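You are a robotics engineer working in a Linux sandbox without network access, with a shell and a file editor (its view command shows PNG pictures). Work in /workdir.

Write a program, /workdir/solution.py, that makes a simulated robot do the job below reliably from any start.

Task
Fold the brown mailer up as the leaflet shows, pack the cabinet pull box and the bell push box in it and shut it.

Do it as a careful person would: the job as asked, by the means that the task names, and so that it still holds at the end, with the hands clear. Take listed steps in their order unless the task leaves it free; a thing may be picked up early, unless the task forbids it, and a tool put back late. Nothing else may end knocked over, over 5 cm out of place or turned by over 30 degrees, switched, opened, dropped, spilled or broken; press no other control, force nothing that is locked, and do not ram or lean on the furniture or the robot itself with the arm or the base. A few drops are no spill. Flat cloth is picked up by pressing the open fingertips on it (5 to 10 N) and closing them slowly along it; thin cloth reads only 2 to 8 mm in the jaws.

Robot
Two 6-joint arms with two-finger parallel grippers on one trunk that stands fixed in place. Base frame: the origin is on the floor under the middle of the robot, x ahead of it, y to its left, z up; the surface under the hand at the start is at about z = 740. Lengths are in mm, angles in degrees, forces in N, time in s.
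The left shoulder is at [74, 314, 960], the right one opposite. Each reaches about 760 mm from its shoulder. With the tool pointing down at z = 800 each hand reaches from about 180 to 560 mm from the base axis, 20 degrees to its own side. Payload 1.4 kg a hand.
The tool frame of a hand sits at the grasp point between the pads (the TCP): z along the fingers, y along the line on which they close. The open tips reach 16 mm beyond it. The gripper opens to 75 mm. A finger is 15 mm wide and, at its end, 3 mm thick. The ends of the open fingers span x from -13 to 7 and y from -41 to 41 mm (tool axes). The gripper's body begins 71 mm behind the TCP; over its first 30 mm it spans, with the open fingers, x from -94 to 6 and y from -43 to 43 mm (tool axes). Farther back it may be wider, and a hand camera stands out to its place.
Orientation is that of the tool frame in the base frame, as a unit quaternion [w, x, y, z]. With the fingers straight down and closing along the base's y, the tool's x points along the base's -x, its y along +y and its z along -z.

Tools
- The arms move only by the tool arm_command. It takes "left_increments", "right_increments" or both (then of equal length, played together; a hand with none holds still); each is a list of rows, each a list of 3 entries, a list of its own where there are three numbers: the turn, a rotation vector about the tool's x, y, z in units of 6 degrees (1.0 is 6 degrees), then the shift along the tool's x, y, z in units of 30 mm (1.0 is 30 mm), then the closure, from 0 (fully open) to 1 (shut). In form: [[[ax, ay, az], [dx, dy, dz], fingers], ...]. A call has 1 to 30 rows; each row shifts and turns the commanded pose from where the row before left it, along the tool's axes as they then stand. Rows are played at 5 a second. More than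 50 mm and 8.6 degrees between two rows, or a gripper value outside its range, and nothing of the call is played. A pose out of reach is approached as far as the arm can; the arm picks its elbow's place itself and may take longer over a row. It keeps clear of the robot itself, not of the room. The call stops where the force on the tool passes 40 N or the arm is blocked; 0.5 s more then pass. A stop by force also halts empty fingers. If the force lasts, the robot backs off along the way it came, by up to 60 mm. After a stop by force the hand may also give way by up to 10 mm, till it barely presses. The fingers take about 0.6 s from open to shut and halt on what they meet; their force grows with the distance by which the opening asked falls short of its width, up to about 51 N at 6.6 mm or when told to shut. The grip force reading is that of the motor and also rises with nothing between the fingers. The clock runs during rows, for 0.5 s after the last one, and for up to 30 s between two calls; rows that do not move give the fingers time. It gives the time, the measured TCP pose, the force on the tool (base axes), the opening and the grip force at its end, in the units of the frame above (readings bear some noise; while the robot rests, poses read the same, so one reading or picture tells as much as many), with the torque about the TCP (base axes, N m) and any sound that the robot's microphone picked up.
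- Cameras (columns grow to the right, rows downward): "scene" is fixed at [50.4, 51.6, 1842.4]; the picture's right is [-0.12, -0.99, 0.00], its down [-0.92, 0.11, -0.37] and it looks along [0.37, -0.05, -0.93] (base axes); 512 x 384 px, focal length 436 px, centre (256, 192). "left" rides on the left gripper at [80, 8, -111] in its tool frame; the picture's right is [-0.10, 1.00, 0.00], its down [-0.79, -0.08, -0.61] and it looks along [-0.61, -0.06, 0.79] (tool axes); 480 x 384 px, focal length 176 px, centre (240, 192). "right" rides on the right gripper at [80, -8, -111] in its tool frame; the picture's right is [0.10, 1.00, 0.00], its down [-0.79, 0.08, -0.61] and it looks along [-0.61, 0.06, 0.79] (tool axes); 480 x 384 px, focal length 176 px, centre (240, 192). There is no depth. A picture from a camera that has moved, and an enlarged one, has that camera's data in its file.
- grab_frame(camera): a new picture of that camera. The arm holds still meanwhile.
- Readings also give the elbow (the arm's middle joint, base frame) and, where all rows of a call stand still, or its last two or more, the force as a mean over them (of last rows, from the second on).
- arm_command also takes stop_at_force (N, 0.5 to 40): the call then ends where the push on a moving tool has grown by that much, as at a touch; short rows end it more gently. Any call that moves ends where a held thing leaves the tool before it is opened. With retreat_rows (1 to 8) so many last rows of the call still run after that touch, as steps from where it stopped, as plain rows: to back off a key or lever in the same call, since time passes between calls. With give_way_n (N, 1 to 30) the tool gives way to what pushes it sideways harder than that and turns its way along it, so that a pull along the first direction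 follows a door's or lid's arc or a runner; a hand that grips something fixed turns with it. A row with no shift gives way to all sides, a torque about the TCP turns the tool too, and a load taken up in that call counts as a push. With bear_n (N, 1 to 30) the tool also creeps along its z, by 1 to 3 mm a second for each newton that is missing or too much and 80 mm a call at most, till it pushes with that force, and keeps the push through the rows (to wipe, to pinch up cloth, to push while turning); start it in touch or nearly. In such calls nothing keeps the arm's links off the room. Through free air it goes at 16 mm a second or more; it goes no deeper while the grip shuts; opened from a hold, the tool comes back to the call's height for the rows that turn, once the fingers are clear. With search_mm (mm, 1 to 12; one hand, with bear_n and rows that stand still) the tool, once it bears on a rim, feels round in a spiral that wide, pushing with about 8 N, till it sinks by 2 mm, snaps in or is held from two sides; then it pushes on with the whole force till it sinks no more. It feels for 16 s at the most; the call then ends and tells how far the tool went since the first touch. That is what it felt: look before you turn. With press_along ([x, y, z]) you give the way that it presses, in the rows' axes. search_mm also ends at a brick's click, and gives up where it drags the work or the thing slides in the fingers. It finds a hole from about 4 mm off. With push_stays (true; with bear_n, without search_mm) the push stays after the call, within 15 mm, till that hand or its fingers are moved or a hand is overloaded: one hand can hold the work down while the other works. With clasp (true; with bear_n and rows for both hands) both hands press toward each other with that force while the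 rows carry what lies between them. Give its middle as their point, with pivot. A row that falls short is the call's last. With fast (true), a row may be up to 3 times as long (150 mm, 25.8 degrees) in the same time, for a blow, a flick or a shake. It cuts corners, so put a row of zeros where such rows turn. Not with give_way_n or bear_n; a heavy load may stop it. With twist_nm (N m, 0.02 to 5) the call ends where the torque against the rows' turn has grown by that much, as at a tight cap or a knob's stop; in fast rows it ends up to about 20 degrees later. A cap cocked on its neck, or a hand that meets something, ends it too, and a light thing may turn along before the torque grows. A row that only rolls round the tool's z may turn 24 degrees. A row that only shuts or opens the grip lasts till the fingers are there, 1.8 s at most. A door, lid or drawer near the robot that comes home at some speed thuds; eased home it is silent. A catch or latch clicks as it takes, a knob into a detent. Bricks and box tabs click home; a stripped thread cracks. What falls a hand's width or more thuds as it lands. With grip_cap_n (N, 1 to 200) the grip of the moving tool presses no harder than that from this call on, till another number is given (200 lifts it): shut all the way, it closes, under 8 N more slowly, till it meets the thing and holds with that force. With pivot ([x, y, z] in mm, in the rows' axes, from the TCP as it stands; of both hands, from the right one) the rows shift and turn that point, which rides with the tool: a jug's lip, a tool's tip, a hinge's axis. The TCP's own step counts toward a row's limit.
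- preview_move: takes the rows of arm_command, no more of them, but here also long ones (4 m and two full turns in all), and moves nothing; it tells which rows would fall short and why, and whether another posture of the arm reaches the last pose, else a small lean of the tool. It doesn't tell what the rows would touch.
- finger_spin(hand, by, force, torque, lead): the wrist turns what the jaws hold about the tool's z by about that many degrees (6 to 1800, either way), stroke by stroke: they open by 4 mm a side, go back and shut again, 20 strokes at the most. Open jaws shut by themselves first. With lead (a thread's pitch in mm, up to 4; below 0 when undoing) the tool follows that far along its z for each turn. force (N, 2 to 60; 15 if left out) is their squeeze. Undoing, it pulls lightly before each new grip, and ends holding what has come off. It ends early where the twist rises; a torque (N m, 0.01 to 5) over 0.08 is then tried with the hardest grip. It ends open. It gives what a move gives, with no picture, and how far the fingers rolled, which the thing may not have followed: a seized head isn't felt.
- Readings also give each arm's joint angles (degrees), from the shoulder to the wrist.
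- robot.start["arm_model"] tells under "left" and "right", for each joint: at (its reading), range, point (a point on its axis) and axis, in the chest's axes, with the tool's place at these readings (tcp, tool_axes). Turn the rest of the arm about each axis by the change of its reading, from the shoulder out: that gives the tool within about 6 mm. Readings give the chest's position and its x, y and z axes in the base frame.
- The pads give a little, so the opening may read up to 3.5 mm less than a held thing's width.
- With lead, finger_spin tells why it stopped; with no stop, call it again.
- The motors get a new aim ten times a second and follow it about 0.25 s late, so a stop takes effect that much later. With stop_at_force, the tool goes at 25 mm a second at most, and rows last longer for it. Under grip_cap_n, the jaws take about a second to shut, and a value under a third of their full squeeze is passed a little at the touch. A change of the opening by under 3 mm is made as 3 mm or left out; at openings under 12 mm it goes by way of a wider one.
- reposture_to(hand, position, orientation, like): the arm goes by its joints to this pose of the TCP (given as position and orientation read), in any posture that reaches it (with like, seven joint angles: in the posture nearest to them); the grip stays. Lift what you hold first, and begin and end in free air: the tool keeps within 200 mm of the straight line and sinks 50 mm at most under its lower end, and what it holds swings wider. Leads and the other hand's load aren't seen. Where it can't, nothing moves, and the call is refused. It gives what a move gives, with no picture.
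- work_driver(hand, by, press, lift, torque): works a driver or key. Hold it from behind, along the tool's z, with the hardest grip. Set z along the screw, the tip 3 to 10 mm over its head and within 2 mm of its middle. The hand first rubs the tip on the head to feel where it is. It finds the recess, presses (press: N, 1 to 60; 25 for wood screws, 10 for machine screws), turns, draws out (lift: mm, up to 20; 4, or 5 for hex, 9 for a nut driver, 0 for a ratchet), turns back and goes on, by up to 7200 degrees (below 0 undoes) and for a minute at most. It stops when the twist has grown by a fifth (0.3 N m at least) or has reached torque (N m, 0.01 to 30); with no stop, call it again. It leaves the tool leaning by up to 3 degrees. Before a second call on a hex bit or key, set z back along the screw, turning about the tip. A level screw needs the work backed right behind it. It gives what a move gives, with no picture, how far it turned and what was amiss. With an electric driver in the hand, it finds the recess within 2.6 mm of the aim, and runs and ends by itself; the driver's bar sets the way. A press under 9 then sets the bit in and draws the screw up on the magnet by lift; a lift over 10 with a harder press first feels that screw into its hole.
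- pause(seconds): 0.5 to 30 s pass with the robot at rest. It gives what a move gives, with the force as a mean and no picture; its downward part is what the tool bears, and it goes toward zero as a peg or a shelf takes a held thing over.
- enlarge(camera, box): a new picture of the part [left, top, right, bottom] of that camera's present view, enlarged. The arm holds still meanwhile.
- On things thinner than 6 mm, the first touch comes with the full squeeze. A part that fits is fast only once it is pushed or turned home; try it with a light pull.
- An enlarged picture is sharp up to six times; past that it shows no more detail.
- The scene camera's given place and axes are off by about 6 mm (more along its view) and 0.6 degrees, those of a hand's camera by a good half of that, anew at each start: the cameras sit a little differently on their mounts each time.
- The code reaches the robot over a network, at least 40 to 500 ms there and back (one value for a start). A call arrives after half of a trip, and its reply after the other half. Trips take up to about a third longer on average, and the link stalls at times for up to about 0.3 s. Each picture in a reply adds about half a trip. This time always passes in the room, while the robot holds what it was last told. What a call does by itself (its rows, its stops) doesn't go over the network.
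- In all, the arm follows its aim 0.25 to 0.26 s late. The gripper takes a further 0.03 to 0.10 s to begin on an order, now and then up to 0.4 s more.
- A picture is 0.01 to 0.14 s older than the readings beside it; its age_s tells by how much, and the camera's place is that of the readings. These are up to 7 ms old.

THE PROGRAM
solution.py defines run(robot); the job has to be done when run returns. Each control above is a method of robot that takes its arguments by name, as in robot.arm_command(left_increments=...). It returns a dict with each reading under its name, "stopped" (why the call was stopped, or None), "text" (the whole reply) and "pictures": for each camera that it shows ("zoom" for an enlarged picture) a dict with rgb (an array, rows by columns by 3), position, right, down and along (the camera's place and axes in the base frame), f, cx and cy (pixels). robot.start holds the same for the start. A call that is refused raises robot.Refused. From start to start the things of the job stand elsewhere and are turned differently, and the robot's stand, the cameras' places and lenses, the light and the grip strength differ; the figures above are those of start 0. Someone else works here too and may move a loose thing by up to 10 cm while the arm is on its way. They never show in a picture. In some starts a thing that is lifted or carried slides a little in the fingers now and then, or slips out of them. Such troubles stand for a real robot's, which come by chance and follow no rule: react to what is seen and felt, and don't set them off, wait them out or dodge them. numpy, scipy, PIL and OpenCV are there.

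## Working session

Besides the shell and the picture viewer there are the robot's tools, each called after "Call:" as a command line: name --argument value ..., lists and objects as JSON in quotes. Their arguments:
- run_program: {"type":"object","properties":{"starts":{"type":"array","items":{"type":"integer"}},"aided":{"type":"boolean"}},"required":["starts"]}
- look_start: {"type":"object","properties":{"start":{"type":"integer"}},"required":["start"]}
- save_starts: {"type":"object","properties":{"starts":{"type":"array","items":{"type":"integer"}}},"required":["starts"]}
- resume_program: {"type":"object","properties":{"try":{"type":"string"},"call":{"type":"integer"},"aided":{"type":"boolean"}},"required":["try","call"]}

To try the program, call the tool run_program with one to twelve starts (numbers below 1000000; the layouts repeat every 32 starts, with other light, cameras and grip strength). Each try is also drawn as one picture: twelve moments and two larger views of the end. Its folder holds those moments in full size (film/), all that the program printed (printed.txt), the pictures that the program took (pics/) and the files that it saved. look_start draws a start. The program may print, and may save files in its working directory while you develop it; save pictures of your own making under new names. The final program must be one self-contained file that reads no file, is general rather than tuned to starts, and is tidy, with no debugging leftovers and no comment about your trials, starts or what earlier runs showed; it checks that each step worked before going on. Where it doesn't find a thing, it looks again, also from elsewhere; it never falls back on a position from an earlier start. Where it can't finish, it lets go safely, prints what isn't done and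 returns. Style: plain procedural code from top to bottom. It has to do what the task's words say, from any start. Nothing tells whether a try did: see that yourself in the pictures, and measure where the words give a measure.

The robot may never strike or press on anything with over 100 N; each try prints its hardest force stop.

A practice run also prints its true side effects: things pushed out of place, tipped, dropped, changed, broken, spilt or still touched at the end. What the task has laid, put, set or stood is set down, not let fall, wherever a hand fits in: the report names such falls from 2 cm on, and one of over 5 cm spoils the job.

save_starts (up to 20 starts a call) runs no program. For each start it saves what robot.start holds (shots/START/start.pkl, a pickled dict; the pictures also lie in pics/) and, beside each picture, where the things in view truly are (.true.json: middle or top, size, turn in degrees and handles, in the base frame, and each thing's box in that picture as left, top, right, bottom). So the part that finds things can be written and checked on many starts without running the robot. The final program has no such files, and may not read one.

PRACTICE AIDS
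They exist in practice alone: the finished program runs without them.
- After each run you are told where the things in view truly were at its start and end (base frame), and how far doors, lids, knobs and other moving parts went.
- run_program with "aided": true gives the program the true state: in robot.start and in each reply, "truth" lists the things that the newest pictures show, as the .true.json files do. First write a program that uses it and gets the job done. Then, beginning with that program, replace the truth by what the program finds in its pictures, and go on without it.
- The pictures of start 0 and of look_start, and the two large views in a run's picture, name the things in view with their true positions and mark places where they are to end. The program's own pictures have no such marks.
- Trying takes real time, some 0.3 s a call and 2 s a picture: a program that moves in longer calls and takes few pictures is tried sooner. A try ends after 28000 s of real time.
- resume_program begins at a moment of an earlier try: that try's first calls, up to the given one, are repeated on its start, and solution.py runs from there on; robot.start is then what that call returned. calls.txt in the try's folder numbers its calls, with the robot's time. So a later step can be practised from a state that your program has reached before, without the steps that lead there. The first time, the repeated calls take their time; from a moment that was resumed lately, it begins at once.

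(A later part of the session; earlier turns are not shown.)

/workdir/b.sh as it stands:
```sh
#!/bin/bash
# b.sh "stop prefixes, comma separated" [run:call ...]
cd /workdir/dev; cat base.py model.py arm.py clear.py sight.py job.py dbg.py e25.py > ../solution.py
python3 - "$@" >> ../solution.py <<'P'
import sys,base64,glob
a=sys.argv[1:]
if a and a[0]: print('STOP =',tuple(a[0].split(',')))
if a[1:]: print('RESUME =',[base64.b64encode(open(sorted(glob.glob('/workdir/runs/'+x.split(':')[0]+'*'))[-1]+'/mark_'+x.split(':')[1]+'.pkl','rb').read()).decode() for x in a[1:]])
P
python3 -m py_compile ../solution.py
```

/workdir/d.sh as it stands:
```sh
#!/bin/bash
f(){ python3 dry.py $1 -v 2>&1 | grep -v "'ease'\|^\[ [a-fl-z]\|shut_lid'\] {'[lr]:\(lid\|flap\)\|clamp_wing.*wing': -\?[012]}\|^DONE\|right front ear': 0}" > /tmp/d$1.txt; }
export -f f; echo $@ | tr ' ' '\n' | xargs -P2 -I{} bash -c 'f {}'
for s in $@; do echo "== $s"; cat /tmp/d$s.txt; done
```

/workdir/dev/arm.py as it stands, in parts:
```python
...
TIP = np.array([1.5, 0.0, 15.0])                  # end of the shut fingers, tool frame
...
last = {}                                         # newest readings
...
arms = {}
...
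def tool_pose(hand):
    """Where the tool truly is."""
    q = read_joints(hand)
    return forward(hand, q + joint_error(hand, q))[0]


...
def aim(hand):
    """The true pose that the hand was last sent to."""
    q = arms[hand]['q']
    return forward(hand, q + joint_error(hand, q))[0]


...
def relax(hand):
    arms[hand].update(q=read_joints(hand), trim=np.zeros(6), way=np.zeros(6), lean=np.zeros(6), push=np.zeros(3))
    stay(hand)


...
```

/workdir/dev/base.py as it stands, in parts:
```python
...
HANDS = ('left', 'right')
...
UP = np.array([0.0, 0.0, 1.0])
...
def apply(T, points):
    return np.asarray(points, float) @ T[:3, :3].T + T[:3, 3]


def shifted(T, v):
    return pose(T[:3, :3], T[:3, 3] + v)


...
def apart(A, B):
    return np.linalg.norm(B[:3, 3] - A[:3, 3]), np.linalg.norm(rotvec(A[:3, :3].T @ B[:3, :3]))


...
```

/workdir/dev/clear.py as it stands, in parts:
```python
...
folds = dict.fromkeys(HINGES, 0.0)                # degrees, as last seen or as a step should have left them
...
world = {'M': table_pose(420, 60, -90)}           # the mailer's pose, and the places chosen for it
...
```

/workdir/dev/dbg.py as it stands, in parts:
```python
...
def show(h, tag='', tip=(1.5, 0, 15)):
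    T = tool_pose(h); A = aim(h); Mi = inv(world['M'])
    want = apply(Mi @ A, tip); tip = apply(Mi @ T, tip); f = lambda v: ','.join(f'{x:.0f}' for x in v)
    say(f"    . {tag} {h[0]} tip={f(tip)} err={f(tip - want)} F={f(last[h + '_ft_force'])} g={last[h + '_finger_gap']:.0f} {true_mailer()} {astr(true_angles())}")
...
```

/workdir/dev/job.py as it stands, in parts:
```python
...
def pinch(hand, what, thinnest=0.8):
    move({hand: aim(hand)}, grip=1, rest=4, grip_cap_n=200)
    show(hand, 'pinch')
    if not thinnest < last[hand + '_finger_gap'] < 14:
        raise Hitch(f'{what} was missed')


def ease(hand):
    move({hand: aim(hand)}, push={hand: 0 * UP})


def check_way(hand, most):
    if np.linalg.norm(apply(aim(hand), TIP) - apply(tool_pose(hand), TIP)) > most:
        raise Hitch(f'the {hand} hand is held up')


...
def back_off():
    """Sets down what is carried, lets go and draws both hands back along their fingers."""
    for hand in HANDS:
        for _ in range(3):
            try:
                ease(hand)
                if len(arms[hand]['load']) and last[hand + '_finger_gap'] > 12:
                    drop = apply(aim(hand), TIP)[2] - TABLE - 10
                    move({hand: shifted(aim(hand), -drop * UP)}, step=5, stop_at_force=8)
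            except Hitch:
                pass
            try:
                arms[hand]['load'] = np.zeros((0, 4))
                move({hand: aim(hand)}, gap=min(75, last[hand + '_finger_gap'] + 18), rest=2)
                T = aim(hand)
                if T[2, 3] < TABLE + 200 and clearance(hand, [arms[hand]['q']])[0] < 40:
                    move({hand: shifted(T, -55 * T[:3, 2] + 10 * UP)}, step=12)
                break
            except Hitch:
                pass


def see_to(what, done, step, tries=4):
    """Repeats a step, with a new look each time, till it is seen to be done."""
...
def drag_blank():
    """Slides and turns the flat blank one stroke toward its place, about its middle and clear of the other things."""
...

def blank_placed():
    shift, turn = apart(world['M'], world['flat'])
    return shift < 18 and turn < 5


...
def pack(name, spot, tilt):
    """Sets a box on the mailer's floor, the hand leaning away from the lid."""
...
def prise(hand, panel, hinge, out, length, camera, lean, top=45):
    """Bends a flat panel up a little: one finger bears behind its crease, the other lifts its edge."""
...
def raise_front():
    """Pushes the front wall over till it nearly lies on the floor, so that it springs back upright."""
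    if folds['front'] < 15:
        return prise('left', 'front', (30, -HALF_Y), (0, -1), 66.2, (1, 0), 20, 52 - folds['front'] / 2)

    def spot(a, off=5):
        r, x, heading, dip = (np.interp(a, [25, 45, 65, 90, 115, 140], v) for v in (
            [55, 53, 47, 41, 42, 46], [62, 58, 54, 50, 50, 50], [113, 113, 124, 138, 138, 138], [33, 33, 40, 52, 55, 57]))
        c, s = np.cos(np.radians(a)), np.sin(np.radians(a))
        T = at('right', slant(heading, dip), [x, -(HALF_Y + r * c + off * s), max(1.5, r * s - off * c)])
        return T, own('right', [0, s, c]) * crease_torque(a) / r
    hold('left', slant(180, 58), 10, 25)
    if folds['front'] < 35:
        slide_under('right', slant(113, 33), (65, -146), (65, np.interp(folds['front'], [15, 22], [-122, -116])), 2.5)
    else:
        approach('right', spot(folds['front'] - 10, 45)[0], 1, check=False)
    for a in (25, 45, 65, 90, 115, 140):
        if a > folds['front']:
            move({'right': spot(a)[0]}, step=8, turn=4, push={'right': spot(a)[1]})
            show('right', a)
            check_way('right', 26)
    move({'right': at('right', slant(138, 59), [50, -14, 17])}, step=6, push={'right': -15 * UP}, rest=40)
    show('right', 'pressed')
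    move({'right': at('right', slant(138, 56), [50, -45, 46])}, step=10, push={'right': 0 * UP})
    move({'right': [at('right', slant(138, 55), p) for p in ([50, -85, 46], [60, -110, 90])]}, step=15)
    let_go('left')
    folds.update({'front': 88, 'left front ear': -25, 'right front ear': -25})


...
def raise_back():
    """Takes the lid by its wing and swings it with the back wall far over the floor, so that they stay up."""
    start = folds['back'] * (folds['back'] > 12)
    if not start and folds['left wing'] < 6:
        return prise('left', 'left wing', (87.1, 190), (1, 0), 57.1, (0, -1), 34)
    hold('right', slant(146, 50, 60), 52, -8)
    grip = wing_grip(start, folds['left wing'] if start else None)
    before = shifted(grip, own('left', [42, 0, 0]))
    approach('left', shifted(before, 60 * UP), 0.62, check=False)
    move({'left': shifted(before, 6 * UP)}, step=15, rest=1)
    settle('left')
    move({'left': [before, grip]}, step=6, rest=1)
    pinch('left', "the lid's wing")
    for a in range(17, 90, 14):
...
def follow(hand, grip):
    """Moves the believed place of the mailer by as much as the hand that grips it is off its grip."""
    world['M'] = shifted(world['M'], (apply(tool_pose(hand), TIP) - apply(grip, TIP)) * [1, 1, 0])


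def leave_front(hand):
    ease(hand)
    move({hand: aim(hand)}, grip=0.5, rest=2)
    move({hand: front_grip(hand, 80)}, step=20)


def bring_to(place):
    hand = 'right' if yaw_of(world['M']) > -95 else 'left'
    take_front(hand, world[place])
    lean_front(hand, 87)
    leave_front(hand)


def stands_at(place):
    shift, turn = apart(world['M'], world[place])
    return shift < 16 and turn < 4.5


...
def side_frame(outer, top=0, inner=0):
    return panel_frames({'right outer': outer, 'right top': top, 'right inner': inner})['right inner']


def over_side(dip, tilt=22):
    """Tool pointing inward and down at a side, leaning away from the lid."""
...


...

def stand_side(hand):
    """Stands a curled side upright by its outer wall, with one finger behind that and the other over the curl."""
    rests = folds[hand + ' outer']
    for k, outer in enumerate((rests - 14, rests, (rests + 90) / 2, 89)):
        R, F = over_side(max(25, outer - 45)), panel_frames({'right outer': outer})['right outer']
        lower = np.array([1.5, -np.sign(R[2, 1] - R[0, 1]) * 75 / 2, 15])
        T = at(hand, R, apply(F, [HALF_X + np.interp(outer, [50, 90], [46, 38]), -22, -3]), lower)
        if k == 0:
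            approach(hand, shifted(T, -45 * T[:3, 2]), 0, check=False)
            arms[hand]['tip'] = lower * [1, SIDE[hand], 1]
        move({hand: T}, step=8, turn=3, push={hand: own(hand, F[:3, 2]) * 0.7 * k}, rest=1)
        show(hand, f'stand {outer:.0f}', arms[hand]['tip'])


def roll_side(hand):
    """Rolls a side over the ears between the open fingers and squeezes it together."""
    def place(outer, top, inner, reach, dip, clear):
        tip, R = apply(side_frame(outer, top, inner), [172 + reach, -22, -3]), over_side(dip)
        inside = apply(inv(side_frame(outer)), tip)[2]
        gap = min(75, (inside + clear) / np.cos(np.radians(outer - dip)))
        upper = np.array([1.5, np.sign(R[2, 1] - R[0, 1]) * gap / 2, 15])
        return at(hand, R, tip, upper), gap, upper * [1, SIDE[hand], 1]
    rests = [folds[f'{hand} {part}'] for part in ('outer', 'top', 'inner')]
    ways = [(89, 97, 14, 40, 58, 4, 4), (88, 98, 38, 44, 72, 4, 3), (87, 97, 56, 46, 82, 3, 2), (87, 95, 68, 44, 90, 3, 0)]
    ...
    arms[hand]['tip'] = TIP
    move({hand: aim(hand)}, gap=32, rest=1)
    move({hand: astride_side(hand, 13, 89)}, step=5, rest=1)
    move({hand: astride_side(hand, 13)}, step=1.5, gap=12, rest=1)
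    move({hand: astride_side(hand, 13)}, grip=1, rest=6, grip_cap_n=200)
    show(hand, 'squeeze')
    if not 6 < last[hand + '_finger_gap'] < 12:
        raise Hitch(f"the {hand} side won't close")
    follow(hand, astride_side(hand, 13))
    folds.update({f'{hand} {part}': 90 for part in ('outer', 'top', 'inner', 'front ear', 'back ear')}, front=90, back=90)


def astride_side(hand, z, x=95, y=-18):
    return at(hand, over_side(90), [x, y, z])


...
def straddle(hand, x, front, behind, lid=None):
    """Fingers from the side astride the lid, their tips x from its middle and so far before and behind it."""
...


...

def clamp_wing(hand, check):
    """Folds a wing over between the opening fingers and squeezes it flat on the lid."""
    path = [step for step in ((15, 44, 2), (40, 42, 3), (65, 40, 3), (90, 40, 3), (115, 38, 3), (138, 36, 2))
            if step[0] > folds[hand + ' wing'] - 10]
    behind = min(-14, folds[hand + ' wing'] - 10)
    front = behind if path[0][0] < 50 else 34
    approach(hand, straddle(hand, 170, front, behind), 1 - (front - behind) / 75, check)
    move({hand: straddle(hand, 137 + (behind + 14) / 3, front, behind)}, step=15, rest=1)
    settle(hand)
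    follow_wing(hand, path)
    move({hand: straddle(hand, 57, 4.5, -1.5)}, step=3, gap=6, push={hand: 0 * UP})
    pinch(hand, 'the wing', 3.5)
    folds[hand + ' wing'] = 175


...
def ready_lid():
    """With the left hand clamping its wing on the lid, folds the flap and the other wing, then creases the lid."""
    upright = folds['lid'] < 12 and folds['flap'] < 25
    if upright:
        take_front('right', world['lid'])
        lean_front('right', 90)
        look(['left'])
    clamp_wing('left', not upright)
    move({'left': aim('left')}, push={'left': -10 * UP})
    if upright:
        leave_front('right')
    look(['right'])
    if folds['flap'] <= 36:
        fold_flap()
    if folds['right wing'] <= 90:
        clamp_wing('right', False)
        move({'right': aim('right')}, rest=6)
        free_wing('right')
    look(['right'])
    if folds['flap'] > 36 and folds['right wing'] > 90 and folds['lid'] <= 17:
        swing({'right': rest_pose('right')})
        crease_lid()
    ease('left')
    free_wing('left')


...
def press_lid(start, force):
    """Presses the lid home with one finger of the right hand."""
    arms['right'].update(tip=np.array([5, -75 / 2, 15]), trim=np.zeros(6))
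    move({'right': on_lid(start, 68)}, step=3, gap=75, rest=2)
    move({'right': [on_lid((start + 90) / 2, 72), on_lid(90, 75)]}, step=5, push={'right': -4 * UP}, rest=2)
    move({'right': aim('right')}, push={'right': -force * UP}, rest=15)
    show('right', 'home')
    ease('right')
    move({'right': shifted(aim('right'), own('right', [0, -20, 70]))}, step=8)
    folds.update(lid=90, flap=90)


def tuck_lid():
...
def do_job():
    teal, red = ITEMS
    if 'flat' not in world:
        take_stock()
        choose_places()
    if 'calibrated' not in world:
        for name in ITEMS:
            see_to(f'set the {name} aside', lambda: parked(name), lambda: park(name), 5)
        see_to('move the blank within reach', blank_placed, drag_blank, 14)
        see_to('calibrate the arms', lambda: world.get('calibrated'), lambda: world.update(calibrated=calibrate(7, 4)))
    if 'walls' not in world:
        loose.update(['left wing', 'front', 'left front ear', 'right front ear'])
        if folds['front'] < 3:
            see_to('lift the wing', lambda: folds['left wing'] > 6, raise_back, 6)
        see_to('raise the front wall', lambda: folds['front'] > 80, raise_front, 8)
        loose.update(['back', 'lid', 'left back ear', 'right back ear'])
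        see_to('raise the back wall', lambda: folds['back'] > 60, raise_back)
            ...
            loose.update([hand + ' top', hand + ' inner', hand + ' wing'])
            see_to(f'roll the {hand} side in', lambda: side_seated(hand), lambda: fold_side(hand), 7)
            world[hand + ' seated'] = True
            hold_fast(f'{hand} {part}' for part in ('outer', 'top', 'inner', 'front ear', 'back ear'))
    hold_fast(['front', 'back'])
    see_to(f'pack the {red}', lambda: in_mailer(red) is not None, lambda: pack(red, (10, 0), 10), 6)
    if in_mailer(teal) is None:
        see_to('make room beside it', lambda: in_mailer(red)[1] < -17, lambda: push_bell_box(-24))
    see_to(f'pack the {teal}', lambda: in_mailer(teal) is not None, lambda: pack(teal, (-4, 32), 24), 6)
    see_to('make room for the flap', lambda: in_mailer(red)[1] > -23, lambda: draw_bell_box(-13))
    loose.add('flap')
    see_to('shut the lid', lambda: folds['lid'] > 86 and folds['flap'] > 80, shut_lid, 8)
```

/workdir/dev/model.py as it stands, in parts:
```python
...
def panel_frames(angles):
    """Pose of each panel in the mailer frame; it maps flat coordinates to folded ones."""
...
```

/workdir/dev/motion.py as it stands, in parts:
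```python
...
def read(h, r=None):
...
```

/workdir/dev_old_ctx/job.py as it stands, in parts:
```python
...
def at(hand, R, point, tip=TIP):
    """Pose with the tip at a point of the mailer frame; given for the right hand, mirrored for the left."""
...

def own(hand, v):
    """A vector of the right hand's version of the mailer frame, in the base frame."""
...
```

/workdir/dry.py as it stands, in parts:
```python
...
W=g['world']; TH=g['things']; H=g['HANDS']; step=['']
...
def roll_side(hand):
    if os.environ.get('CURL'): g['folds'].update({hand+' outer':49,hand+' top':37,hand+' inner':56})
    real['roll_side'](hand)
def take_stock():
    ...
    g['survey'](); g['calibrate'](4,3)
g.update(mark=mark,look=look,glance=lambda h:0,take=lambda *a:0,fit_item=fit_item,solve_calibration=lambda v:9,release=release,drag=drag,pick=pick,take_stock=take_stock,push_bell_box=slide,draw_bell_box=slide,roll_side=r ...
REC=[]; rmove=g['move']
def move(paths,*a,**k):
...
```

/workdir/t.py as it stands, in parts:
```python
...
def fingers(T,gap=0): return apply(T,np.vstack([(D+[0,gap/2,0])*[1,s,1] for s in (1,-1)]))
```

```bash
cd /workdir; cp dev/job.py dev/job_059.py; python3 - <<'E'
p='/workdir/dev/job.py'; s=open(p).read()
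def rep(a,b,n=1):
    global s
    assert s.count(a)==n,(a,s.count(a)); s=s.replace(a,b)
rep('''    """Sets down what is carried, lets go and draws both hands back along their fingers."""
    for hand in HANDS:
''','''    """Sets down what is carried, lets go and draws both hands back along their fingers; one that holds down is last."""
    order = sorted(HANDS, key=lambda hand: -arms[hand]['push'][2])
    for hand in order:
        relax(hand)
    for hand in order:
''')
rep('''            show('right', a)
            check_way('right', 26)
''','''            show('right', a)
            if a < 50:
                check_way('right', 26)
''')
rep('''    if folds['front'] < 15:
        return prise(''','''    if folds['front'] < 15 and not stands_at('flat', 3):
        return drag_blank()
    if folds['front'] < 15:
        return prise(''')
rep('''    start = folds['back'] * (folds['back'] > 12)
''','''    start = folds['back'] * (folds['back'] > 12)
    if not stands_at('flat', 3):
        return bring_to('flat') if folds['front'] > 60 else drag_blank()
''')
rep('''def stands_at(place):
    shift, turn = apart(world['M'], world[place])
    return shift < 16 and turn < 4.5
''','')
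rep('''def blank_placed():
    shift, turn = apart(world['M'], world['flat'])
    return shift < 18 and turn < 5
''','''def stands_at(place, slack=1.0):
    shift, turn = apart(world['M'], world[place])
    return shift < 16 * slack and turn < 4.5 * slack
''')
rep("see_to('move the blank within reach', blank_placed, drag_blank, 14)","see_to('move the blank within reach', lambda: stands_at('flat', 1.12), drag_blank, 14)")
rep("def stand_side(hand):","def stand_side(hand, y, tilt):")
rep("R, F = over_side(max(25, outer - 45)), panel","R, F = over_side(max(25, outer - 45), tilt), panel")
rep("[46, 38]), -22, -3]), lower)","[46, 38]), y, -3]), lower)")
rep('''def roll_side(hand):
    """Rolls a side over the ears between the open fingers and squeezes it together."""''','''def roll_side(hand, y, tilt):
    """Rolls a side over the ears between the open fingers, at Y = y, and squeezes it together."""''')
rep("[172 + reach, -22, -3]), over_side(dip)","[172 + reach, y, -3]), over_side(dip, tilt)")
rep("        stand_side(hand)\n","        stand_side(hand, y, tilt)\n")
rep('''arms[hand]['tip'])
    arms[hand]['tip'] = TIP
    move({hand: aim(hand)}, gap=32, rest=1)
    move({hand: astride_side(hand, 13, 89)}, step=5, rest=1)
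    move({hand: astride_side(hand, 13)}, step=1.5, gap=12, rest=1)
    move({hand: astride_side(hand, 13)}, grip=1, rest=6, grip_cap_n=200)
''','''arms[hand]['tip'])
        check_way(hand, 28)
    arms[hand]['tip'], deep = TIP, astride_side(hand, 13, y, tilt)
    move({hand: aim(hand)}, gap=32, rest=1)
    move({hand: shifted(deep, own(hand, [-6, 0, 0]))}, step=5, rest=1)
    move({hand: deep}, step=1.5, gap=12, rest=1)
    move({hand: deep}, grip=1, rest=6, grip_cap_n=200)
''')
rep("    follow(hand, astride_side(hand, 13))\n","    follow(hand, deep)\n")
rep('''def astride_side(hand, z, x=95, y=-18):
    return at(hand, over_side(90), [x, y, z])''','''def astride_side(hand, z, y=-18, tilt=22):
    return at(hand, over_side(90, tilt), [95, y, z])''')
rep('''    roll_side(hand)
''','''    roll_side(hand, *((-20, 22) if by_front else (8, 35)))
''')
rep('''def clamp_wing(hand, check):
    """Folds a wing over between the opening fingers and squeezes it flat on the lid."""''','''def fold_wing(hand, check, gap):
    """Folds a wing over between the opening fingers and squeezes it toward the lid till they are gap apart."""''')
rep('''    move({hand: straddle(hand, 57, 4.5, -1.5)}, step=3, gap=6, push={hand: 0 * UP})
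    pinch(hand, 'the wing', 3.5)
    folds[hand + ' wing'] = 175
''','''    move({hand: straddle(hand, 57, gap - 1.5, -1.5)}, step=3, gap=gap, push={hand: 0 * UP})
    folds[hand + ' wing'] = 175
''')
rep('''    clamp_wing('left', not upright)
''','''    fold_wing('left', not upright, 6)
    pinch('left', 'the wing', 3.5)
''')
rep('''        clamp_wing('right', False)
        move({'right': aim('right')}, rest=6)
''','''        fold_wing('right', False, 9.5 if folds['right wing'] < 70 else 6)
        move({'right': aim('right')}, rest=10)
        show('right', 'wing')
''')
rep('''    show('right', 'home')
    ease('right')
    move({'right': shifted(aim('right'), own('right', [0, -20, 70]))}, step=8)
    folds.update(lid=90, flap=90)
''','''    show('right', 'home')
    world['lid home'] = (tool_pose('right') - aim('right'))[2, 3] < -2.5
    ease('right')
    move({'right': shifted(aim('right'), own('right', [0, -20, 70]))}, step=8)
    folds.update(lid=91 if world['lid home'] else 84, flap=92)
''')
rep("lambda: folds['lid'] > 86 and folds['flap'] > 80, shut_lid, 8)","lambda: world.get('lid home') and folds['lid'] > 86, shut_lid, 8)")
rep("pack(teal, (-4, 32), 24)","pack(teal, (-2.5, 32), 24)")
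open(p,'w').write(s)
p='/workdir/dry.py'; s=open(p).read()
rep("def roll_side(hand):","def roll_side(hand,*a):"); rep("real['roll_side'](hand)","real['roll_side'](hand,*a)")
rep("g.update(mark=mark,","rpress=g['press_lid']\ndef press_lid(*a): rpress(*a); W['lid home']=True; g['folds']['lid']=91\ng.update(press_lid=press_lid,mark=mark,")
open(p,'w').write(s)
E
sed -i 's/clamp_wing/fold_wing/' d.sh; grep -n "def bring_to" -A8 dev/job.py; ./b.sh ""; ./d.sh 27 8 19 30 2 10
```

```text
534:def bring_to(place):
535-    hand = 'right' if yaw_of(world['M']) > -95 else 'left'
536-    take_front(hand, world[place])
537-    lean_front(hand, 87)
538-    leave_front(hand)
539-
540-
541-
542-
== 27
   places [(410.0, 110.0, -56), (430.0, 10.0, -90), (442.0, 10.0, -92)]
   park cabinet pull box 0 0 25
   park bell push box 0 24 35
   drag [410. 110.] -56 [-120.   92.] [ 60. -95.] -20
   !! route right -7 106 19
dry ok, t= 1110.8 calls 482
== 8
   places [(406.0, 182.0, -48), (430.0, 55.0, -106), (424.0, 2.0, -94)]
   park cabinet pull box 0 0 25
   park bell push box 180 0 42
   drag [406. 182.] -48 [-120.   92.] [120. -92.] 61
94   !! raise the back wall ['raise_back'] arms,plate,jl,jr [499.  -1.   1.  19.] [  -7.  -19.  174.   -1.   49. -108.] 
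558   !! roll the right side in ['swing', 'approach', 'roll_side', 'roll_side'] arms,plate,jl,jr [268.  -0.  42.  -0.]  [  7.  45. 163. -88.  66.  57.]
94   !! roll the right side in ['roll_side', 'roll_side', 'close_side', 'fold_side'] arms,plate,jl,jr [239.   7.  42.   3.]  
94   !! shut the lid ['fold_flap', 'ready_lid', 'shut_lid'] arms,plate,jl,jr [152. 101.  28.   2.]  [ 13.  37. 142. -86.  26. -89.]
94   !! shut the lid ['fold_flap', 'ready_lid', 'shut_lid'] arms,plate,jl,jr [152. 101.  28.   2.]  [ 13.  37. 142. -86.  26. -89.]
dry ok, t= 1178.2 calls 506
== 19
   places [(410.0, 110.0, -56), (430.0, 40.0, -101), (442.0, 10.0, -92)]
   park cabinet pull box 0 0 23
   park bell push box 0 0 28
   drag [395.  40.] -22 [60. 95.] [ 60. -95.] 50
   drag [410. 110.] -56 [-60. 190.] [120. -92.] -26
   !! route right -7 106 19
dry ok, t= 1168.4 calls 510
== 30
   places [(406.0, 182.0, -48), (430.0, 25.0, -96), (442.0, 10.0, -92)]
   park cabinet pull box 180 0 25
   park bell push box 180 0 40
   drag [396. 239.] -111 [-120.  -92.] [120.  92.] 81
   drag [399. 192.] -61 [-120.   92.] [203.   0.] 42
   drag [406. 182.] -48 [-120.   92.] [120. -92.] -12
94   !! raise the back wall ['raise_back'] arms,plate,jl,jr [499.  -1.   1.  19.] [  -7.  -19.  174.   -1.   50. -107.] 
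dry ok, t= 1199.2 calls 528
== 2
   places [(410.0, 110.0, -56), (430.0, 10.0, -90), (442.0, 10.0, -92)]
   park cabinet pull box 0 0 32
   park bell push box 0 0 36
   drag [410. 110.] -56 [-120.   92.] [120.  92.] 122
   !! route right -7 106 19
dry ok, t= 1113.4 calls 482
== 10
   places [(410.0, 110.0, -56), (430.0, 10.0, -90), (442.0, 10.0, -92)]
   park cabinet pull box 180 24 21
   park bell push box 0 0 34
   drag [409.  95.] -173 [  0. -95.] [-60.  95.] 63
   drag [409. 171.] -123 [-120.  -92.] [120.  92.] 9
   drag [403. 125.] -73 [-135.    0.] [135.   0.] 14
   drag [410. 110.] -56 [-120.   92.] [120. -92.] -28
   !! route right -7 106 19
dry ok, t= 1168.5 calls 515
```

```bash
cd /workdir; python3 - <<'E'
p='/workdir/dev/job.py'; s=open(p).read()
def rep(a,b,n=1):
    global s
    assert s.count(a)==n,(a,s.count(a)); s=s.replace(a,b)
rep("R, F = over_side(max(25, outer - 45), tilt), panel_frames({'right outer': outer})['right outer']","R = over_side(max(25, outer - 45), np.interp(outer, [30, 80], [20, tilt]))\n        F = panel_frames({'right outer': outer})['right outer']")
rep("        tip, R = apply(side_frame(outer, top, inner), [172 + reach, y, -3]), over_side(dip, tilt)\n","        tip = apply(side_frame(outer, top, inner), [172 + reach, y, -3])\n        R = over_side(dip, np.interp(outer, [30, 80], [20, tilt]))\n")
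rep("    leave_front(hand)\n\n\n\n\n","    leave_front(hand)\n\n\n")
open(p,'w').write(s)
E
./b.sh ""; ./d.sh 8 31; CURL=1 ./d.sh 8 27
```

```text
== 8
   places [(406.0, 182.0, -48), (430.0, 55.0, -106), (424.0, 2.0, -94)]
   park cabinet pull box 0 0 25
   park bell push box 180 0 42
   drag [406. 182.] -48 [-120.   92.] [120. -92.] 61
94   !! raise the back wall ['raise_back'] arms,plate,jl,jr [499.  -1.   1.  19.] [  -7.  -19.  174.   -1.   49. -108.] 
94   !! shut the lid ['fold_flap', 'ready_lid', 'shut_lid'] arms,plate,jl,jr [152. 101.  28.   2.]  [ 13.  37. 142. -86.  26. -89.]
94   !! shut the lid ['fold_flap', 'ready_lid', 'shut_lid'] arms,plate,jl,jr [152. 101.  28.   2.]  [ 13.  37. 142. -86.  26. -89.]
dry ok, t= 1177.8 calls 506
== 31
   places [(410.0, 110.0, -56), (430.0, 55.0, -106), (442.0, 10.0, -92)]
   park cabinet pull box 180 12 37
   park bell push box 0 0 39
   drag [410. 110.] -56 [-120.   92.] [203.   0.] 21
   !! route right -7 106 19
dry ok, t= 1145.8 calls 498
== 8
   places [(406.0, 182.0, -48), (430.0, 55.0, -106), (424.0, 2.0, -94)]
   park cabinet pull box 0 0 25
   park bell push box 180 0 42
   drag [406. 182.] -48 [-120.   92.] [120. -92.] 61
94   !! raise the back wall ['raise_back'] arms,plate,jl,jr [499.  -1.   1.  19.] [  -7.  -19.  174.   -1.   49. -108.] 
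  !! roll the right side in ['roll_side', 'roll_side', 'close_side', 'fold_side'] {'r:right inner': 0}
  !! roll the right side in ['roll_side', 'roll_side', 'close_side', 'fold_side'] {'r:right inner': -5}
  !! roll the right side in ['roll_side', 'roll_side', 'close_side', 'fold_side'] {'r:right inner': -9}
  !! roll the right side in ['roll_side', 'roll_side', 'close_side', 'fold_side'] {'r:right inner': -3}
  !! roll the right side in ['roll_side', 'roll_side', 'close_side', 'fold_side'] {'r:right inner': -12}
  !! roll the right side in ['roll_side', 'roll_side', 'close_side', 'fold_side'] {'r:right inner': -10}
  !! roll the right side in ['roll_side', 'roll_side', 'close_side', 'fold_side'] {'r:right inner': -5}
  !! roll the left side in ['roll_side', 'roll_side', 'close_side', 'fold_side'] {'l:left inner': -9}
  !! roll the left side in ['roll_side', 'roll_side', 'close_side', 'fold_side'] {'l:left inner': -5}
94   !! shut the lid ['fold_flap', 'ready_lid', 'shut_lid'] arms,plate,jl,jr [152. 101.  28.   2.]  [ 13.  37. 142. -86.  26. -89.]
94   !! shut the lid ['fold_flap', 'ready_lid', 'shut_lid'] arms,plate,jl,jr [152. 101.  28.   2.]  [ 13.  37. 142. -86.  26. -89.]
dry ok, t= 1173.4 calls 504
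== 27
   places [(410.0, 110.0, -56), (430.0, 10.0, -90), (442.0, 10.0, -92)]
   park cabinet pull box 0 0 25
   park bell push box 0 24 35
   drag [410. 110.] -56 [-120.   92.] [ 60. -95.] -20
   !! route right -7 106 19
  !! roll the right side in ['roll_side', 'roll_side', 'close_side', 'fold_side'] {'r:right inner': -5}
  !! roll the right side in ['roll_side', 'roll_side', 'close_side', 'fold_side'] {'r:right inner': -7}
  !! roll the right side in ['roll_side', 'roll_side', 'close_side', 'fold_side'] {'r:right inner': -3}
  !! roll the right side in ['roll_side', 'roll_side', 'close_side', 'fold_side'] {'r:right inner': -12}
  !! roll the right side in ['roll_side', 'roll_side', 'close_side', 'fold_side'] {'r:right inner': -11}
  !! roll the right side in ['roll_side', 'roll_side', 'close_side', 'fold_side'] {'r:right inner': -5}
  !! roll the left side in ['roll_side', 'roll_side', 'close_side', 'fold_side'] {'l:left inner': -9}
  !! roll the left side in ['roll_side', 'roll_side', 'close_side', 'fold_side'] {'l:left inner': -5}
dry ok, t= 1106.0 calls 480
```

Call:
run_program --starts '[136,158,147,159,152,130,135,151,138,128,133,140]' --aided true

```text
start 136: the program ran to its end; ended at 1741 s after 956 calls; force stops 0; side effects: none; picture: runs/060_start136/film.png
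truly, at the start (base frame, mm): brown mailer middle [364.0, 196.0, 741.0], turned -88.0 degrees; cabinet pull box middle [446.0, 479.0, 750.0], turned -66.0 degrees; brown mailer inside top [368.0, 196.0, 743.0], turned -88.0 degrees; bell push box middle [307.0, -234.0, 750.0], turned -23.0 degrees; brown mailer right front ear middle [275.0, 70.0, 741.0], turned to -0.0 degrees (shut 90.0, open 0.0); brown mailer right inner wall middle [372.0, -9.0, 741.0], turned to 0.0 degrees (shut 90.0, open 0.0); brown mailer right wall top middle [371.0, 27.0, 741.0], turned to 0.0 degrees (shut 90.0, open 0.0); brown mailer right outer wall middle [369.0, 64.0, 741.0], turned to 0.0 degrees (shut 90.0, open 0.0); brown mailer front wall middle [270.0, 193.0, 741.0], turned to 0.0 degrees (shut 90.0, open 0.0); brown mailer left front ear middle [266.0, 315.0, 741.0], turned to -0.0 degrees (shut 90.0, open 0.0); brown mailer left outer wall middle [360.0, 328.0, 741.0], turned to 0.0 degrees (shut 90.0, open 0.0); brown mailer left wall top middle [358.0, 365.0, 741.0], turned to 0.0 degrees (shut 90.0, open 0.0); brown mailer right back ear middle [463.0, 77.0, 741.0], turned to 0.0 degrees (shut 90.0, open 0.0); brown mailer left inner wall middle [357.0, 401.0, 741.0], turned to 0.0 degrees (shut 90.0, open 0.0); brown mailer left back ear middle [454.0, 322.0, 741.0], turned to 0.0 degrees (shut 90.0, open 0.0); brown mailer back wall middle [460.0, 200.0, 741.0], turned to -0.0 degrees (shut 90.0, open 0.0)
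truly, at the end (base frame, mm): brown mailer middle [440.0, -30.0, 741.0], turned -86.0 degrees; cabinet pull box middle [476.0, -30.0, 753.0], turned 93.0 degrees; brown mailer inside top [444.0, -29.0, 743.0], turned -86.0 degrees; bell push box middle [426.0, -32.0, 753.0], turned 93.0 degrees; brown mailer left wall top middle [434.0, 65.0, 809.0], turned to 86.0 degrees (shut 90.0, open 0.0); brown mailer right wall top middle [446.0, -125.0, 809.0], turned to 82.8 degrees (shut 90.0, open 0.0); brown mailer left front ear middle [399.0, 63.0, 774.0], turned to 89.5 degrees (shut 90.0, open 0.0); brown mailer right front ear middle [412.0, -127.0, 774.0], turned to 89.6 degrees (shut 90.0, open 0.0); brown mailer left lid wing middle [435.0, 51.0, 782.0], turned to 103.2 degrees (shut 90.0, open 0.0); brown mailer left outer wall middle [433.0, 69.0, 775.0], turned to 89.6 degrees (shut 90.0, open 0.0); brown mailer left inner wall middle [434.0, 61.0, 776.0], turned to 93.4 degrees (shut 90.0, open 0.0); brown mailer right lid wing middle [446.0, -114.0, 781.0], turned to 95.5 degrees (shut 90.0, open 0.0); brown mailer right inner wall middle [446.0, -121.0, 776.0], turned to 96.5 degrees (shut 90.0, open 0.0); brown mailer right outer wall middle [446.0, -128.0, 775.0], turned to 89.6 degrees (shut 90.0, open 0.0); brown mailer lid middle [440.0, -30.0, 806.0], turned to 91.1 degrees (shut 90.0, open 0.0); brown mailer front wall middle [378.0, -34.0, 775.0], turned to 89.2 degrees (shut 90.0, open 0.0)
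truly, parts that move: brown mailer right front ear turns from 90 (shut) to 0 (open) degrees: -0 at the start, -78.1 to 172 on the way, 89.6 at the end; brown mailer right inner wall turns from 90 (shut) to 0 (open) degrees: 0 at the start, 0 to 107 on the way, 96.5 at the end; brown mailer right wall top turns from 90 (shut) to 0 (open) degrees: 0 at the start, 0 to 99.2 on the way, 82.8 at the end; brown mailer right outer wall turns from 90 (shut) to 0 (open) degrees: 0 at the start, -0.1 to 90.6 on the way, 89.6 at the end; brown mailer front wall turns from 90 (shut) to 0 (open) degrees: 0 at the start, 0 to 161.1 on the way, 89.2 at the end; brown mailer left front ear turns from 90 (shut) to 0 (open) degrees: -0 at the start, -78.1 to 166.7 on the way, 89.5 at the end; brown mailer left outer wall turns from 90 (shut) to 0 (open) degrees: 0 at the start, 0 to 90.4 on the way, 89.6 at the end; brown mailer left wall top turns from 90 (shut) to 0 (open) degrees: 0 at the start, 0 to 99.4 on the way, 86 at the end
set the cabinet pull box aside: stopped in row 15 (left hand): the held thing left the tool; the commanded pose is now the measured one
shut the lid: the wing was missed
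shut the lid: the wing was missed
shut the lid: the wing was missed
DONE

start 158: the program ran to its end; ended at 1459 s after 827 calls; force stops 0; side effects: none; picture: runs/060_start158/film.png
truly, at the start (base frame, mm): brown mailer middle [391.0, 297.0, 741.0], turned -161.0 degrees; cabinet pull box middle [277.0, 515.0, 750.0], turned -12.0 degrees; brown mailer inside top [393.0, 293.0, 743.0], turned -161.0 degrees; bell push box middle [386.0, -259.0, 750.0], turned 37.0 degrees; brown mailer right front ear middle [245.0, 346.0, 741.0], turned to -0.0 degrees (shut 90.0, open 0.0); brown mailer front wall middle [361.0, 387.0, 741.0], turned to 0.0 degrees (shut 90.0, open 0.0); brown mailer right outer wall middle [267.0, 254.0, 741.0], turned to 0.0 degrees (shut 90.0, open 0.0); brown mailer right wall top middle [232.0, 242.0, 741.0], turned to 0.0 degrees (shut 90.0, open 0.0); brown mailer right inner wall middle [197.0, 231.0, 741.0], turned to 0.0 degrees (shut 90.0, open 0.0); brown mailer right back ear middle [306.0, 169.0, 741.0], turned to 0.0 degrees (shut 90.0, open 0.0); brown mailer back wall middle [422.0, 207.0, 741.0], turned to -0.0 degrees (shut 90.0, open 0.0); brown mailer left front ear middle [477.0, 425.0, 741.0], turned to -0.0 degrees (shut 90.0, open 0.0); brown mailer left outer wall middle [516.0, 340.0, 741.0], turned to 0.0 degrees (shut 90.0, open 0.0); brown mailer right lid wing middle [347.0, 82.0, 741.0], turned to 0.0 degrees (shut 90.0, open 0.0); brown mailer left wall top middle [551.0, 352.0, 741.0], turned to 0.0 degrees (shut 90.0, open 0.0); brown mailer left back ear middle [538.0, 248.0, 741.0], turned to 0.0 degrees (shut 90.0, open 0.0)
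truly, at the end (base frame, mm): brown mailer middle [444.0, -11.0, 741.0], turned -85.0 degrees; cabinet pull box middle [481.0, -13.0, 753.0], turned -85.0 degrees; brown mailer inside top [448.0, -11.0, 743.0], turned -85.0 degrees; bell push box middle [433.0, -18.0, 753.0], turned 94.0 degrees; brown mailer left wall top middle [436.0, 83.0, 809.0], turned to 87.7 degrees (shut 90.0, open 0.0); brown mailer right wall top middle [452.0, -106.0, 809.0], turned to 81.6 degrees (shut 90.0, open 0.0); brown mailer left front ear middle [401.0, 80.0, 774.0], turned to 89.5 degrees (shut 90.0, open 0.0); brown mailer left lid wing middle [437.0, 70.0, 782.0], turned to 103.2 degrees (shut 90.0, open 0.0); brown mailer right front ear middle [418.0, -109.0, 774.0], turned to 89.6 degrees (shut 90.0, open 0.0); brown mailer left outer wall middle [435.0, 87.0, 775.0], turned to 89.6 degrees (shut 90.0, open 0.0); brown mailer left inner wall middle [436.0, 80.0, 776.0], turned to 91.7 degrees (shut 90.0, open 0.0); brown mailer right lid wing middle [452.0, -95.0, 781.0], turned to 95.9 degrees (shut 90.0, open 0.0); brown mailer right inner wall middle [452.0, -102.0, 776.0], turned to 97.7 degrees (shut 90.0, open 0.0); brown mailer lid middle [444.0, -11.0, 806.0], turned to 91.1 degrees (shut 90.0, open 0.0); brown mailer right outer wall middle [453.0, -109.0, 775.0], turned to 89.6 degrees (shut 90.0, open 0.0); brown mailer front wall middle [382.0, -17.0, 775.0], turned to 89.2 degrees (shut 90.0, open 0.0)
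truly, parts that move: brown mailer right front ear turns from 90 (shut) to 0 (open) degrees: -0 at the start, -78.1 to 172 on the way, 89.6 at the end; brown mailer front wall turns from 90 (shut) to 0 (open) degrees: 0 at the start, 0 to 161.1 on the way, 89.2 at the end; brown mailer right outer wall turns from 90 (shut) to 0 (open) degrees: 0 at the start, 0 to 90.5 on the way, 89.6 at the end; brown mailer right wall top turns from 90 (shut) to 0 (open) degrees: 0 at the start, 0 to 98.5 on the way, 81.6 at the end; brown mailer right inner wall turns from 90 (shut) to 0 (open) degrees: 0 at the start, 0 to 109 on the way, 97.7 at the end; brown mailer right back ear turns from 90 (shut) to 0 (open) degrees: 0 at the start, -1.2 to 167.1 on the way, 89.6 at the end; brown mailer back wall turns from 90 (shut) to 0 (open) degrees: -0 at the start, -0 to 140.1 on the way, 91.1 at the end; brown mailer left front ear turns from 90 (shut) to 0 (open) degrees: -0 at the start, -78.1 to 172 on the way, 89.5 at the end
shut the lid: the wing was missed
DONE

start 147: the program ran to its end; ended at 1638 s after 895 calls; force stops 0; side effects: none; picture: runs/060_start147/film.png
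truly, at the start (base frame, mm): brown mailer middle [317.0, -51.0, 741.0], turned 28.0 degrees; cabinet pull box middle [490.0, 279.0, 750.0], turned 149.0 degrees; brown mailer inside top [315.0, -48.0, 743.0], turned 28.0 degrees; bell push box middle [450.0, -348.0, 750.0], turned 76.0 degrees; brown mailer right back ear middle [381.0, 89.0, 741.0], turned to 0.0 degrees (shut 90.0, open 0.0); brown mailer back wall middle [273.0, 33.0, 741.0], turned to -0.0 degrees (shut 90.0, open 0.0); brown mailer right lid wing middle [327.0, 168.0, 741.0], turned to 0.0 degrees (shut 90.0, open 0.0); brown mailer lid middle [229.0, 115.0, 741.0], turned to -0.0 degrees (shut 90.0, open 0.0); brown mailer right outer wall middle [434.0, 10.0, 741.0], turned to 0.0 degrees (shut 90.0, open 0.0); brown mailer right wall top middle [466.0, 28.0, 741.0], turned to 0.0 degrees (shut 90.0, open 0.0); brown mailer right inner wall middle [498.0, 45.0, 741.0], turned to 0.0 degrees (shut 90.0, open 0.0); brown mailer tuck flap middle [187.0, 194.0, 741.0], turned to -0.0 degrees (shut 90.0, open 0.0); brown mailer left back ear middle [165.0, -26.0, 741.0], turned to 0.0 degrees (shut 90.0, open 0.0); brown mailer right front ear middle [469.0, -77.0, 741.0], turned to -0.0 degrees (shut 90.0, open 0.0); brown mailer front wall middle [362.0, -135.0, 741.0], turned to 0.0 degrees (shut 90.0, open 0.0); brown mailer left outer wall middle [201.0, -113.0, 741.0], turned to -0.0 degrees (shut 90.0, open 0.0)
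truly, at the end (base frame, mm): brown mailer middle [444.0, -13.0, 741.0], turned -88.0 degrees; cabinet pull box middle [480.0, -12.0, 753.0], turned 92.0 degrees; brown mailer inside top [448.0, -12.0, 743.0], turned -88.0 degrees; bell push box middle [432.0, -21.0, 753.0], turned -88.0 degrees; brown mailer left wall top middle [441.0, 83.0, 809.0], turned to 90.2 degrees (shut 90.0, open 0.0); brown mailer right wall top middle [448.0, -108.0, 809.0], turned to 81.0 degrees (shut 90.0, open 0.0); brown mailer left front ear middle [406.0, 81.0, 774.0], turned to 89.5 degrees (shut 90.0, open 0.0); brown mailer right front ear middle [413.0, -109.0, 774.0], turned to 89.6 degrees (shut 90.0, open 0.0); brown mailer left lid wing middle [442.0, 69.0, 782.0], turned to 103.2 degrees (shut 90.0, open 0.0); brown mailer left outer wall middle [440.0, 86.0, 775.0], turned to 89.6 degrees (shut 90.0, open 0.0); brown mailer left inner wall middle [441.0, 79.0, 775.0], turned to 89.2 degrees (shut 90.0, open 0.0); brown mailer right lid wing middle [448.0, -97.0, 781.0], turned to 96.7 degrees (shut 90.0, open 0.0); brown mailer right inner wall middle [447.0, -104.0, 777.0], turned to 98.3 degrees (shut 90.0, open 0.0); brown mailer right outer wall middle [448.0, -111.0, 775.0], turned to 89.7 degrees (shut 90.0, open 0.0); brown mailer lid middle [444.0, -13.0, 806.0], turned to 91.1 degrees (shut 90.0, open 0.0); brown mailer front wall middle [382.0, -15.0, 775.0], turned to 89.2 degrees (shut 90.0, open 0.0)
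truly, parts that move: brown mailer right back ear turns from 90 (shut) to 0 (open) degrees: 0 at the start, -1.2 to 172 on the way, 89.6 at the end; brown mailer back wall turns from 90 (shut) to 0 (open) degrees: -0 at the start, -0 to 139.5 on the way, 91.1 at the end; brown mailer right lid wing turns from 90 (shut) to 0 (open) degrees: 0 at the start, 0 to 169.2 on the way, 96.7 at the end; brown mailer lid turns from 90 (shut) to 0 (open) degrees: -0 at the start, -1.3 to 91.1 on the way, 91.1 at the end; brown mailer right outer wall turns from 90 (shut) to 0 (open) degrees: 0 at the start, 0 to 90.6 on the way, 89.7 at the end; brown mailer right wall top turns from 90 (shut) to 0 (open) degrees: 0 at the start, 0 to 98.2 on the way, 81 at the end; brown mailer right inner wall turns from 90 (shut) to 0 (open) degrees: 0 at the start, 0 to 109.6 on the way, 98.3 at the end; brown mailer tuck flap turns from 90 (shut) to 0 (open) degrees: -0 at the start, -1 to 114.8 on the way, 88.5 at the end
set the bell push box aside: the bell push box is not in the fingers
DONE

start 159: the program ran to its end; ended at 1369 s after 780 calls; force stops 0; side effects: none; picture: runs/060_start159/film.png
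truly, at the start (base frame, mm): brown mailer middle [382.0, 57.0, 741.0], turned -92.0 degrees; cabinet pull box middle [458.0, 506.0, 750.0], turned -18.0 degrees; brown mailer inside top [386.0, 57.0, 743.0], turned -92.0 degrees; bell push box middle [420.0, -311.0, 750.0], turned 102.0 degrees; brown mailer right front ear middle [284.0, -63.0, 741.0], turned to -0.0 degrees (shut 90.0, open 0.0); brown mailer right outer wall middle [378.0, -75.0, 741.0], turned to 0.0 degrees (shut 90.0, open 0.0); brown mailer left front ear middle [292.0, 182.0, 741.0], turned to -0.0 degrees (shut 90.0, open 0.0); brown mailer right wall top middle [377.0, -112.0, 741.0], turned to 0.0 degrees (shut 90.0, open 0.0); brown mailer front wall middle [287.0, 60.0, 741.0], turned to 0.0 degrees (shut 90.0, open 0.0); brown mailer right inner wall middle [375.0, -148.0, 741.0], turned to 0.0 degrees (shut 90.0, open 0.0); brown mailer left outer wall middle [386.0, 189.0, 741.0], turned to 0.0 degrees (shut 90.0, open 0.0); brown mailer left wall top middle [387.0, 226.0, 741.0], turned to 0.0 degrees (shut 90.0, open 0.0); brown mailer left inner wall middle [388.0, 262.0, 741.0], turned to 0.0 degrees (shut 90.0, open 0.0); brown mailer right back ear middle [472.0, -68.0, 741.0], turned to 0.0 degrees (shut 90.0, open 0.0); brown mailer left back ear middle [479.0, 177.0, 741.0], turned to 0.0 degrees (shut 90.0, open 0.0); brown mailer back wall middle [477.0, 54.0, 741.0], turned to -0.0 degrees (shut 90.0, open 0.0)
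truly, at the end (base frame, mm): brown mailer middle [402.0, -9.0, 741.0], turned -89.0 degrees; cabinet pull box middle [439.0, -10.0, 753.0], turned -89.0 degrees; brown mailer inside top [406.0, -8.0, 743.0], turned -89.0 degrees; bell push box middle [392.0, -15.0, 753.0], turned 91.0 degrees; brown mailer left wall top middle [400.0, 87.0, 809.0], turned to 80.9 degrees (shut 90.0, open 0.0); brown mailer right wall top middle [404.0, -104.0, 809.0], turned to 83.5 degrees (shut 90.0, open 0.0); brown mailer left front ear middle [366.0, 86.0, 774.0], turned to 89.6 degrees (shut 90.0, open 0.0); brown mailer right front ear middle [370.0, -104.0, 774.0], turned to 89.6 degrees (shut 90.0, open 0.0); brown mailer left lid wing middle [401.0, 73.0, 782.0], turned to 103.1 degrees (shut 90.0, open 0.0); brown mailer left inner wall middle [400.0, 83.0, 777.0], turned to 98.5 degrees (shut 90.0, open 0.0); brown mailer left outer wall middle [400.0, 90.0, 775.0], turned to 89.7 degrees (shut 90.0, open 0.0); brown mailer right lid wing middle [404.0, -93.0, 781.0], turned to 96.3 degrees (shut 90.0, open 0.0); brown mailer right outer wall middle [404.0, -107.0, 775.0], turned to 89.6 degrees (shut 90.0, open 0.0); brown mailer right inner wall middle [404.0, -100.0, 776.0], turned to 95.9 degrees (shut 90.0, open 0.0); brown mailer lid middle [402.0, -9.0, 806.0], turned to 91.1 degrees (shut 90.0, open 0.0); brown mailer front wall middle [340.0, -10.0, 775.0], turned to 89.2 degrees (shut 90.0, open 0.0)
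truly, parts that move: brown mailer right front ear turns from 90 (shut) to 0 (open) degrees: -0 at the start, -77.8 to 172 on the way, 89.6 at the end; brown mailer right outer wall turns from 90 (shut) to 0 (open) degrees: 0 at the start, 0 to 90.5 on the way, 89.6 at the end; brown mailer left front ear turns from 90 (shut) to 0 (open) degrees: -0 at the start, -77.8 to 166.1 on the way, 89.6 at the end; brown mailer right wall top turns from 90 (shut) to 0 (open) degrees: 0 at the start, -0.1 to 98.2 on the way, 83.5 at the end; brown mailer front wall turns from 90 (shut) to 0 (open) degrees: 0 at the start, 0 to 161 on the way, 89.2 at the end; brown mailer right inner wall turns from 90 (shut) to 0 (open) degrees: 0 at the start, 0 to 99.4 on the way, 95.9 at the end; brown mailer left outer wall turns from 90 (shut) to 0 (open) degrees: 0 at the start, 0 to 90.4 on the way, 89.7 at the end; brown mailer left wall top turns from 90 (shut) to 0 (open) degrees: 0 at the start, -0.2 to 99.1 on the way, 80.9 at the end
DONE

start 152: the program ran to its end; ended at 1308 s after 582 calls; force stops 0; side effects: none; picture: runs/060_start152/film.png
truly, at the start (base frame, mm): brown mailer middle [335.0, -30.0, 741.0], turned -83.0 degrees; cabinet pull box middle [525.0, 218.0, 750.0], turned -19.0 degrees; brown mailer inside top [339.0, -29.0, 743.0], turned -83.0 degrees; bell push box middle [513.0, -238.0, 750.0], turned 66.0 degrees; brown mailer right inner wall middle [361.0, -233.0, 741.0], turned to 0.0 degrees (shut 90.0, open 0.0); brown mailer left inner wall middle [310.0, 174.0, 741.0], turned to 0.0 degrees (shut 90.0, open 0.0); brown mailer right wall top middle [356.0, -197.0, 741.0], turned to 0.0 degrees (shut 90.0, open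 0.0); leaflet middle [709.0, -413.0, 873.0], turned -89.0 degrees; brown mailer left wall top middle [315.0, 138.0, 741.0], turned to 0.0 degrees (shut 90.0, open 0.0); brown mailer right outer wall middle [352.0, -161.0, 741.0], turned to 0.0 degrees (shut 90.0, open 0.0); brown mailer right front ear middle [258.0, -163.0, 741.0], turned to -0.0 degrees (shut 90.0, open 0.0)
truly, at the end (base frame, mm): brown mailer middle [367.0, -46.0, 755.0], turned -89.0 degrees; cabinet pull box middle [386.0, 522.0, 750.0], turned 1.0 degrees; brown mailer inside top [371.0, -46.0, 755.0], turned -89.0 degrees; bell push box middle [358.0, -427.0, 750.0], turned 1.0 degrees; brown mailer left front ear middle [292.0, 72.0, 800.0], turned to -29.0 degrees (shut 90.0, open 0.0); brown mailer right front ear middle [335.0, -138.0, 800.0], turned to 96.3 degrees (shut 90.0, open 0.0); brown mailer front wall middle [307.0, -47.0, 801.0], turned to 77.7 degrees (shut 90.0, open 0.0); brown mailer left outer wall middle [366.0, 86.0, 755.0], turned to 0.4 degrees (shut 90.0, open 0.0); brown mailer left wall top middle [365.0, 123.0, 755.0], turned to 0.6 degrees (shut 90.0, open 0.0); brown mailer right outer wall middle [369.0, -178.0, 755.0], turned to 0.7 degrees (shut 90.0, open 0.0); brown mailer right wall top middle [369.0, -215.0, 755.0], turned to 0.1 degrees (shut 90.0, open 0.0); brown mailer left inner wall middle [365.0, 159.0, 756.0], turned to 0.5 degrees (shut 90.0, open 0.0); brown mailer right inner wall middle [370.0, -251.0, 756.0], turned to 0.0 degrees (shut 90.0, open 0.0); brown mailer left back ear middle [458.0, 57.0, 769.0], turned to 74.3 degrees (shut 90.0, open 0.0); brown mailer right back ear middle [460.0, -139.0, 770.0], turned to 93.2 degrees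 (shut 90.0, open 0.0); brown mailer back wall middle [461.0, -45.0, 743.0], turned to 13.6 degrees (shut 90.0, open 0.0)
truly, parts that move: brown mailer right inner wall turns from 90 (shut) to 0 (open) degrees: 0 at the start, 0 to 0 on the way, 0 at the end; brown mailer left inner wall turns from 90 (shut) to 0 (open) degrees: 0 at the start, 0 to 0.5 on the way, 0.5 at the end; brown mailer right wall top turns from 90 (shut) to 0 (open) degrees: 0 at the start, 0 to 0.2 on the way, 0.1 at the end; brown mailer left wall top turns from 90 (shut) to 0 (open) degrees: 0 at the start, 0 to 0.7 on the way, 0.6 at the end; brown mailer right outer wall turns from 90 (shut) to 0 (open) degrees: 0 at the start, 0 to 4.2 on the way, 0.7 at the end; brown mailer right front ear turns from 90 (shut) to 0 (open) degrees: -0 at the start, -77.9 to 172 on the way, 96.3 at the end; brown mailer left outer wall turns from 90 (shut) to 0 (open) degrees: 0 at the start, -0.1 to 4 on the way, 0.4 at the end; brown mailer right back ear turns from 90 (shut) to 0 (open) degrees: 0 at the start, -1.2 to 158.5 on the way, 93.2 at the end
raise the front wall: the edge of the front was missed
UNFINISHED fold the left ears in

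start 130: the program ran to its end; ended at 1568 s after 840 calls; force stops 1, the hardest at 40 N; side effects: none; picture: runs/060_start130/film.png
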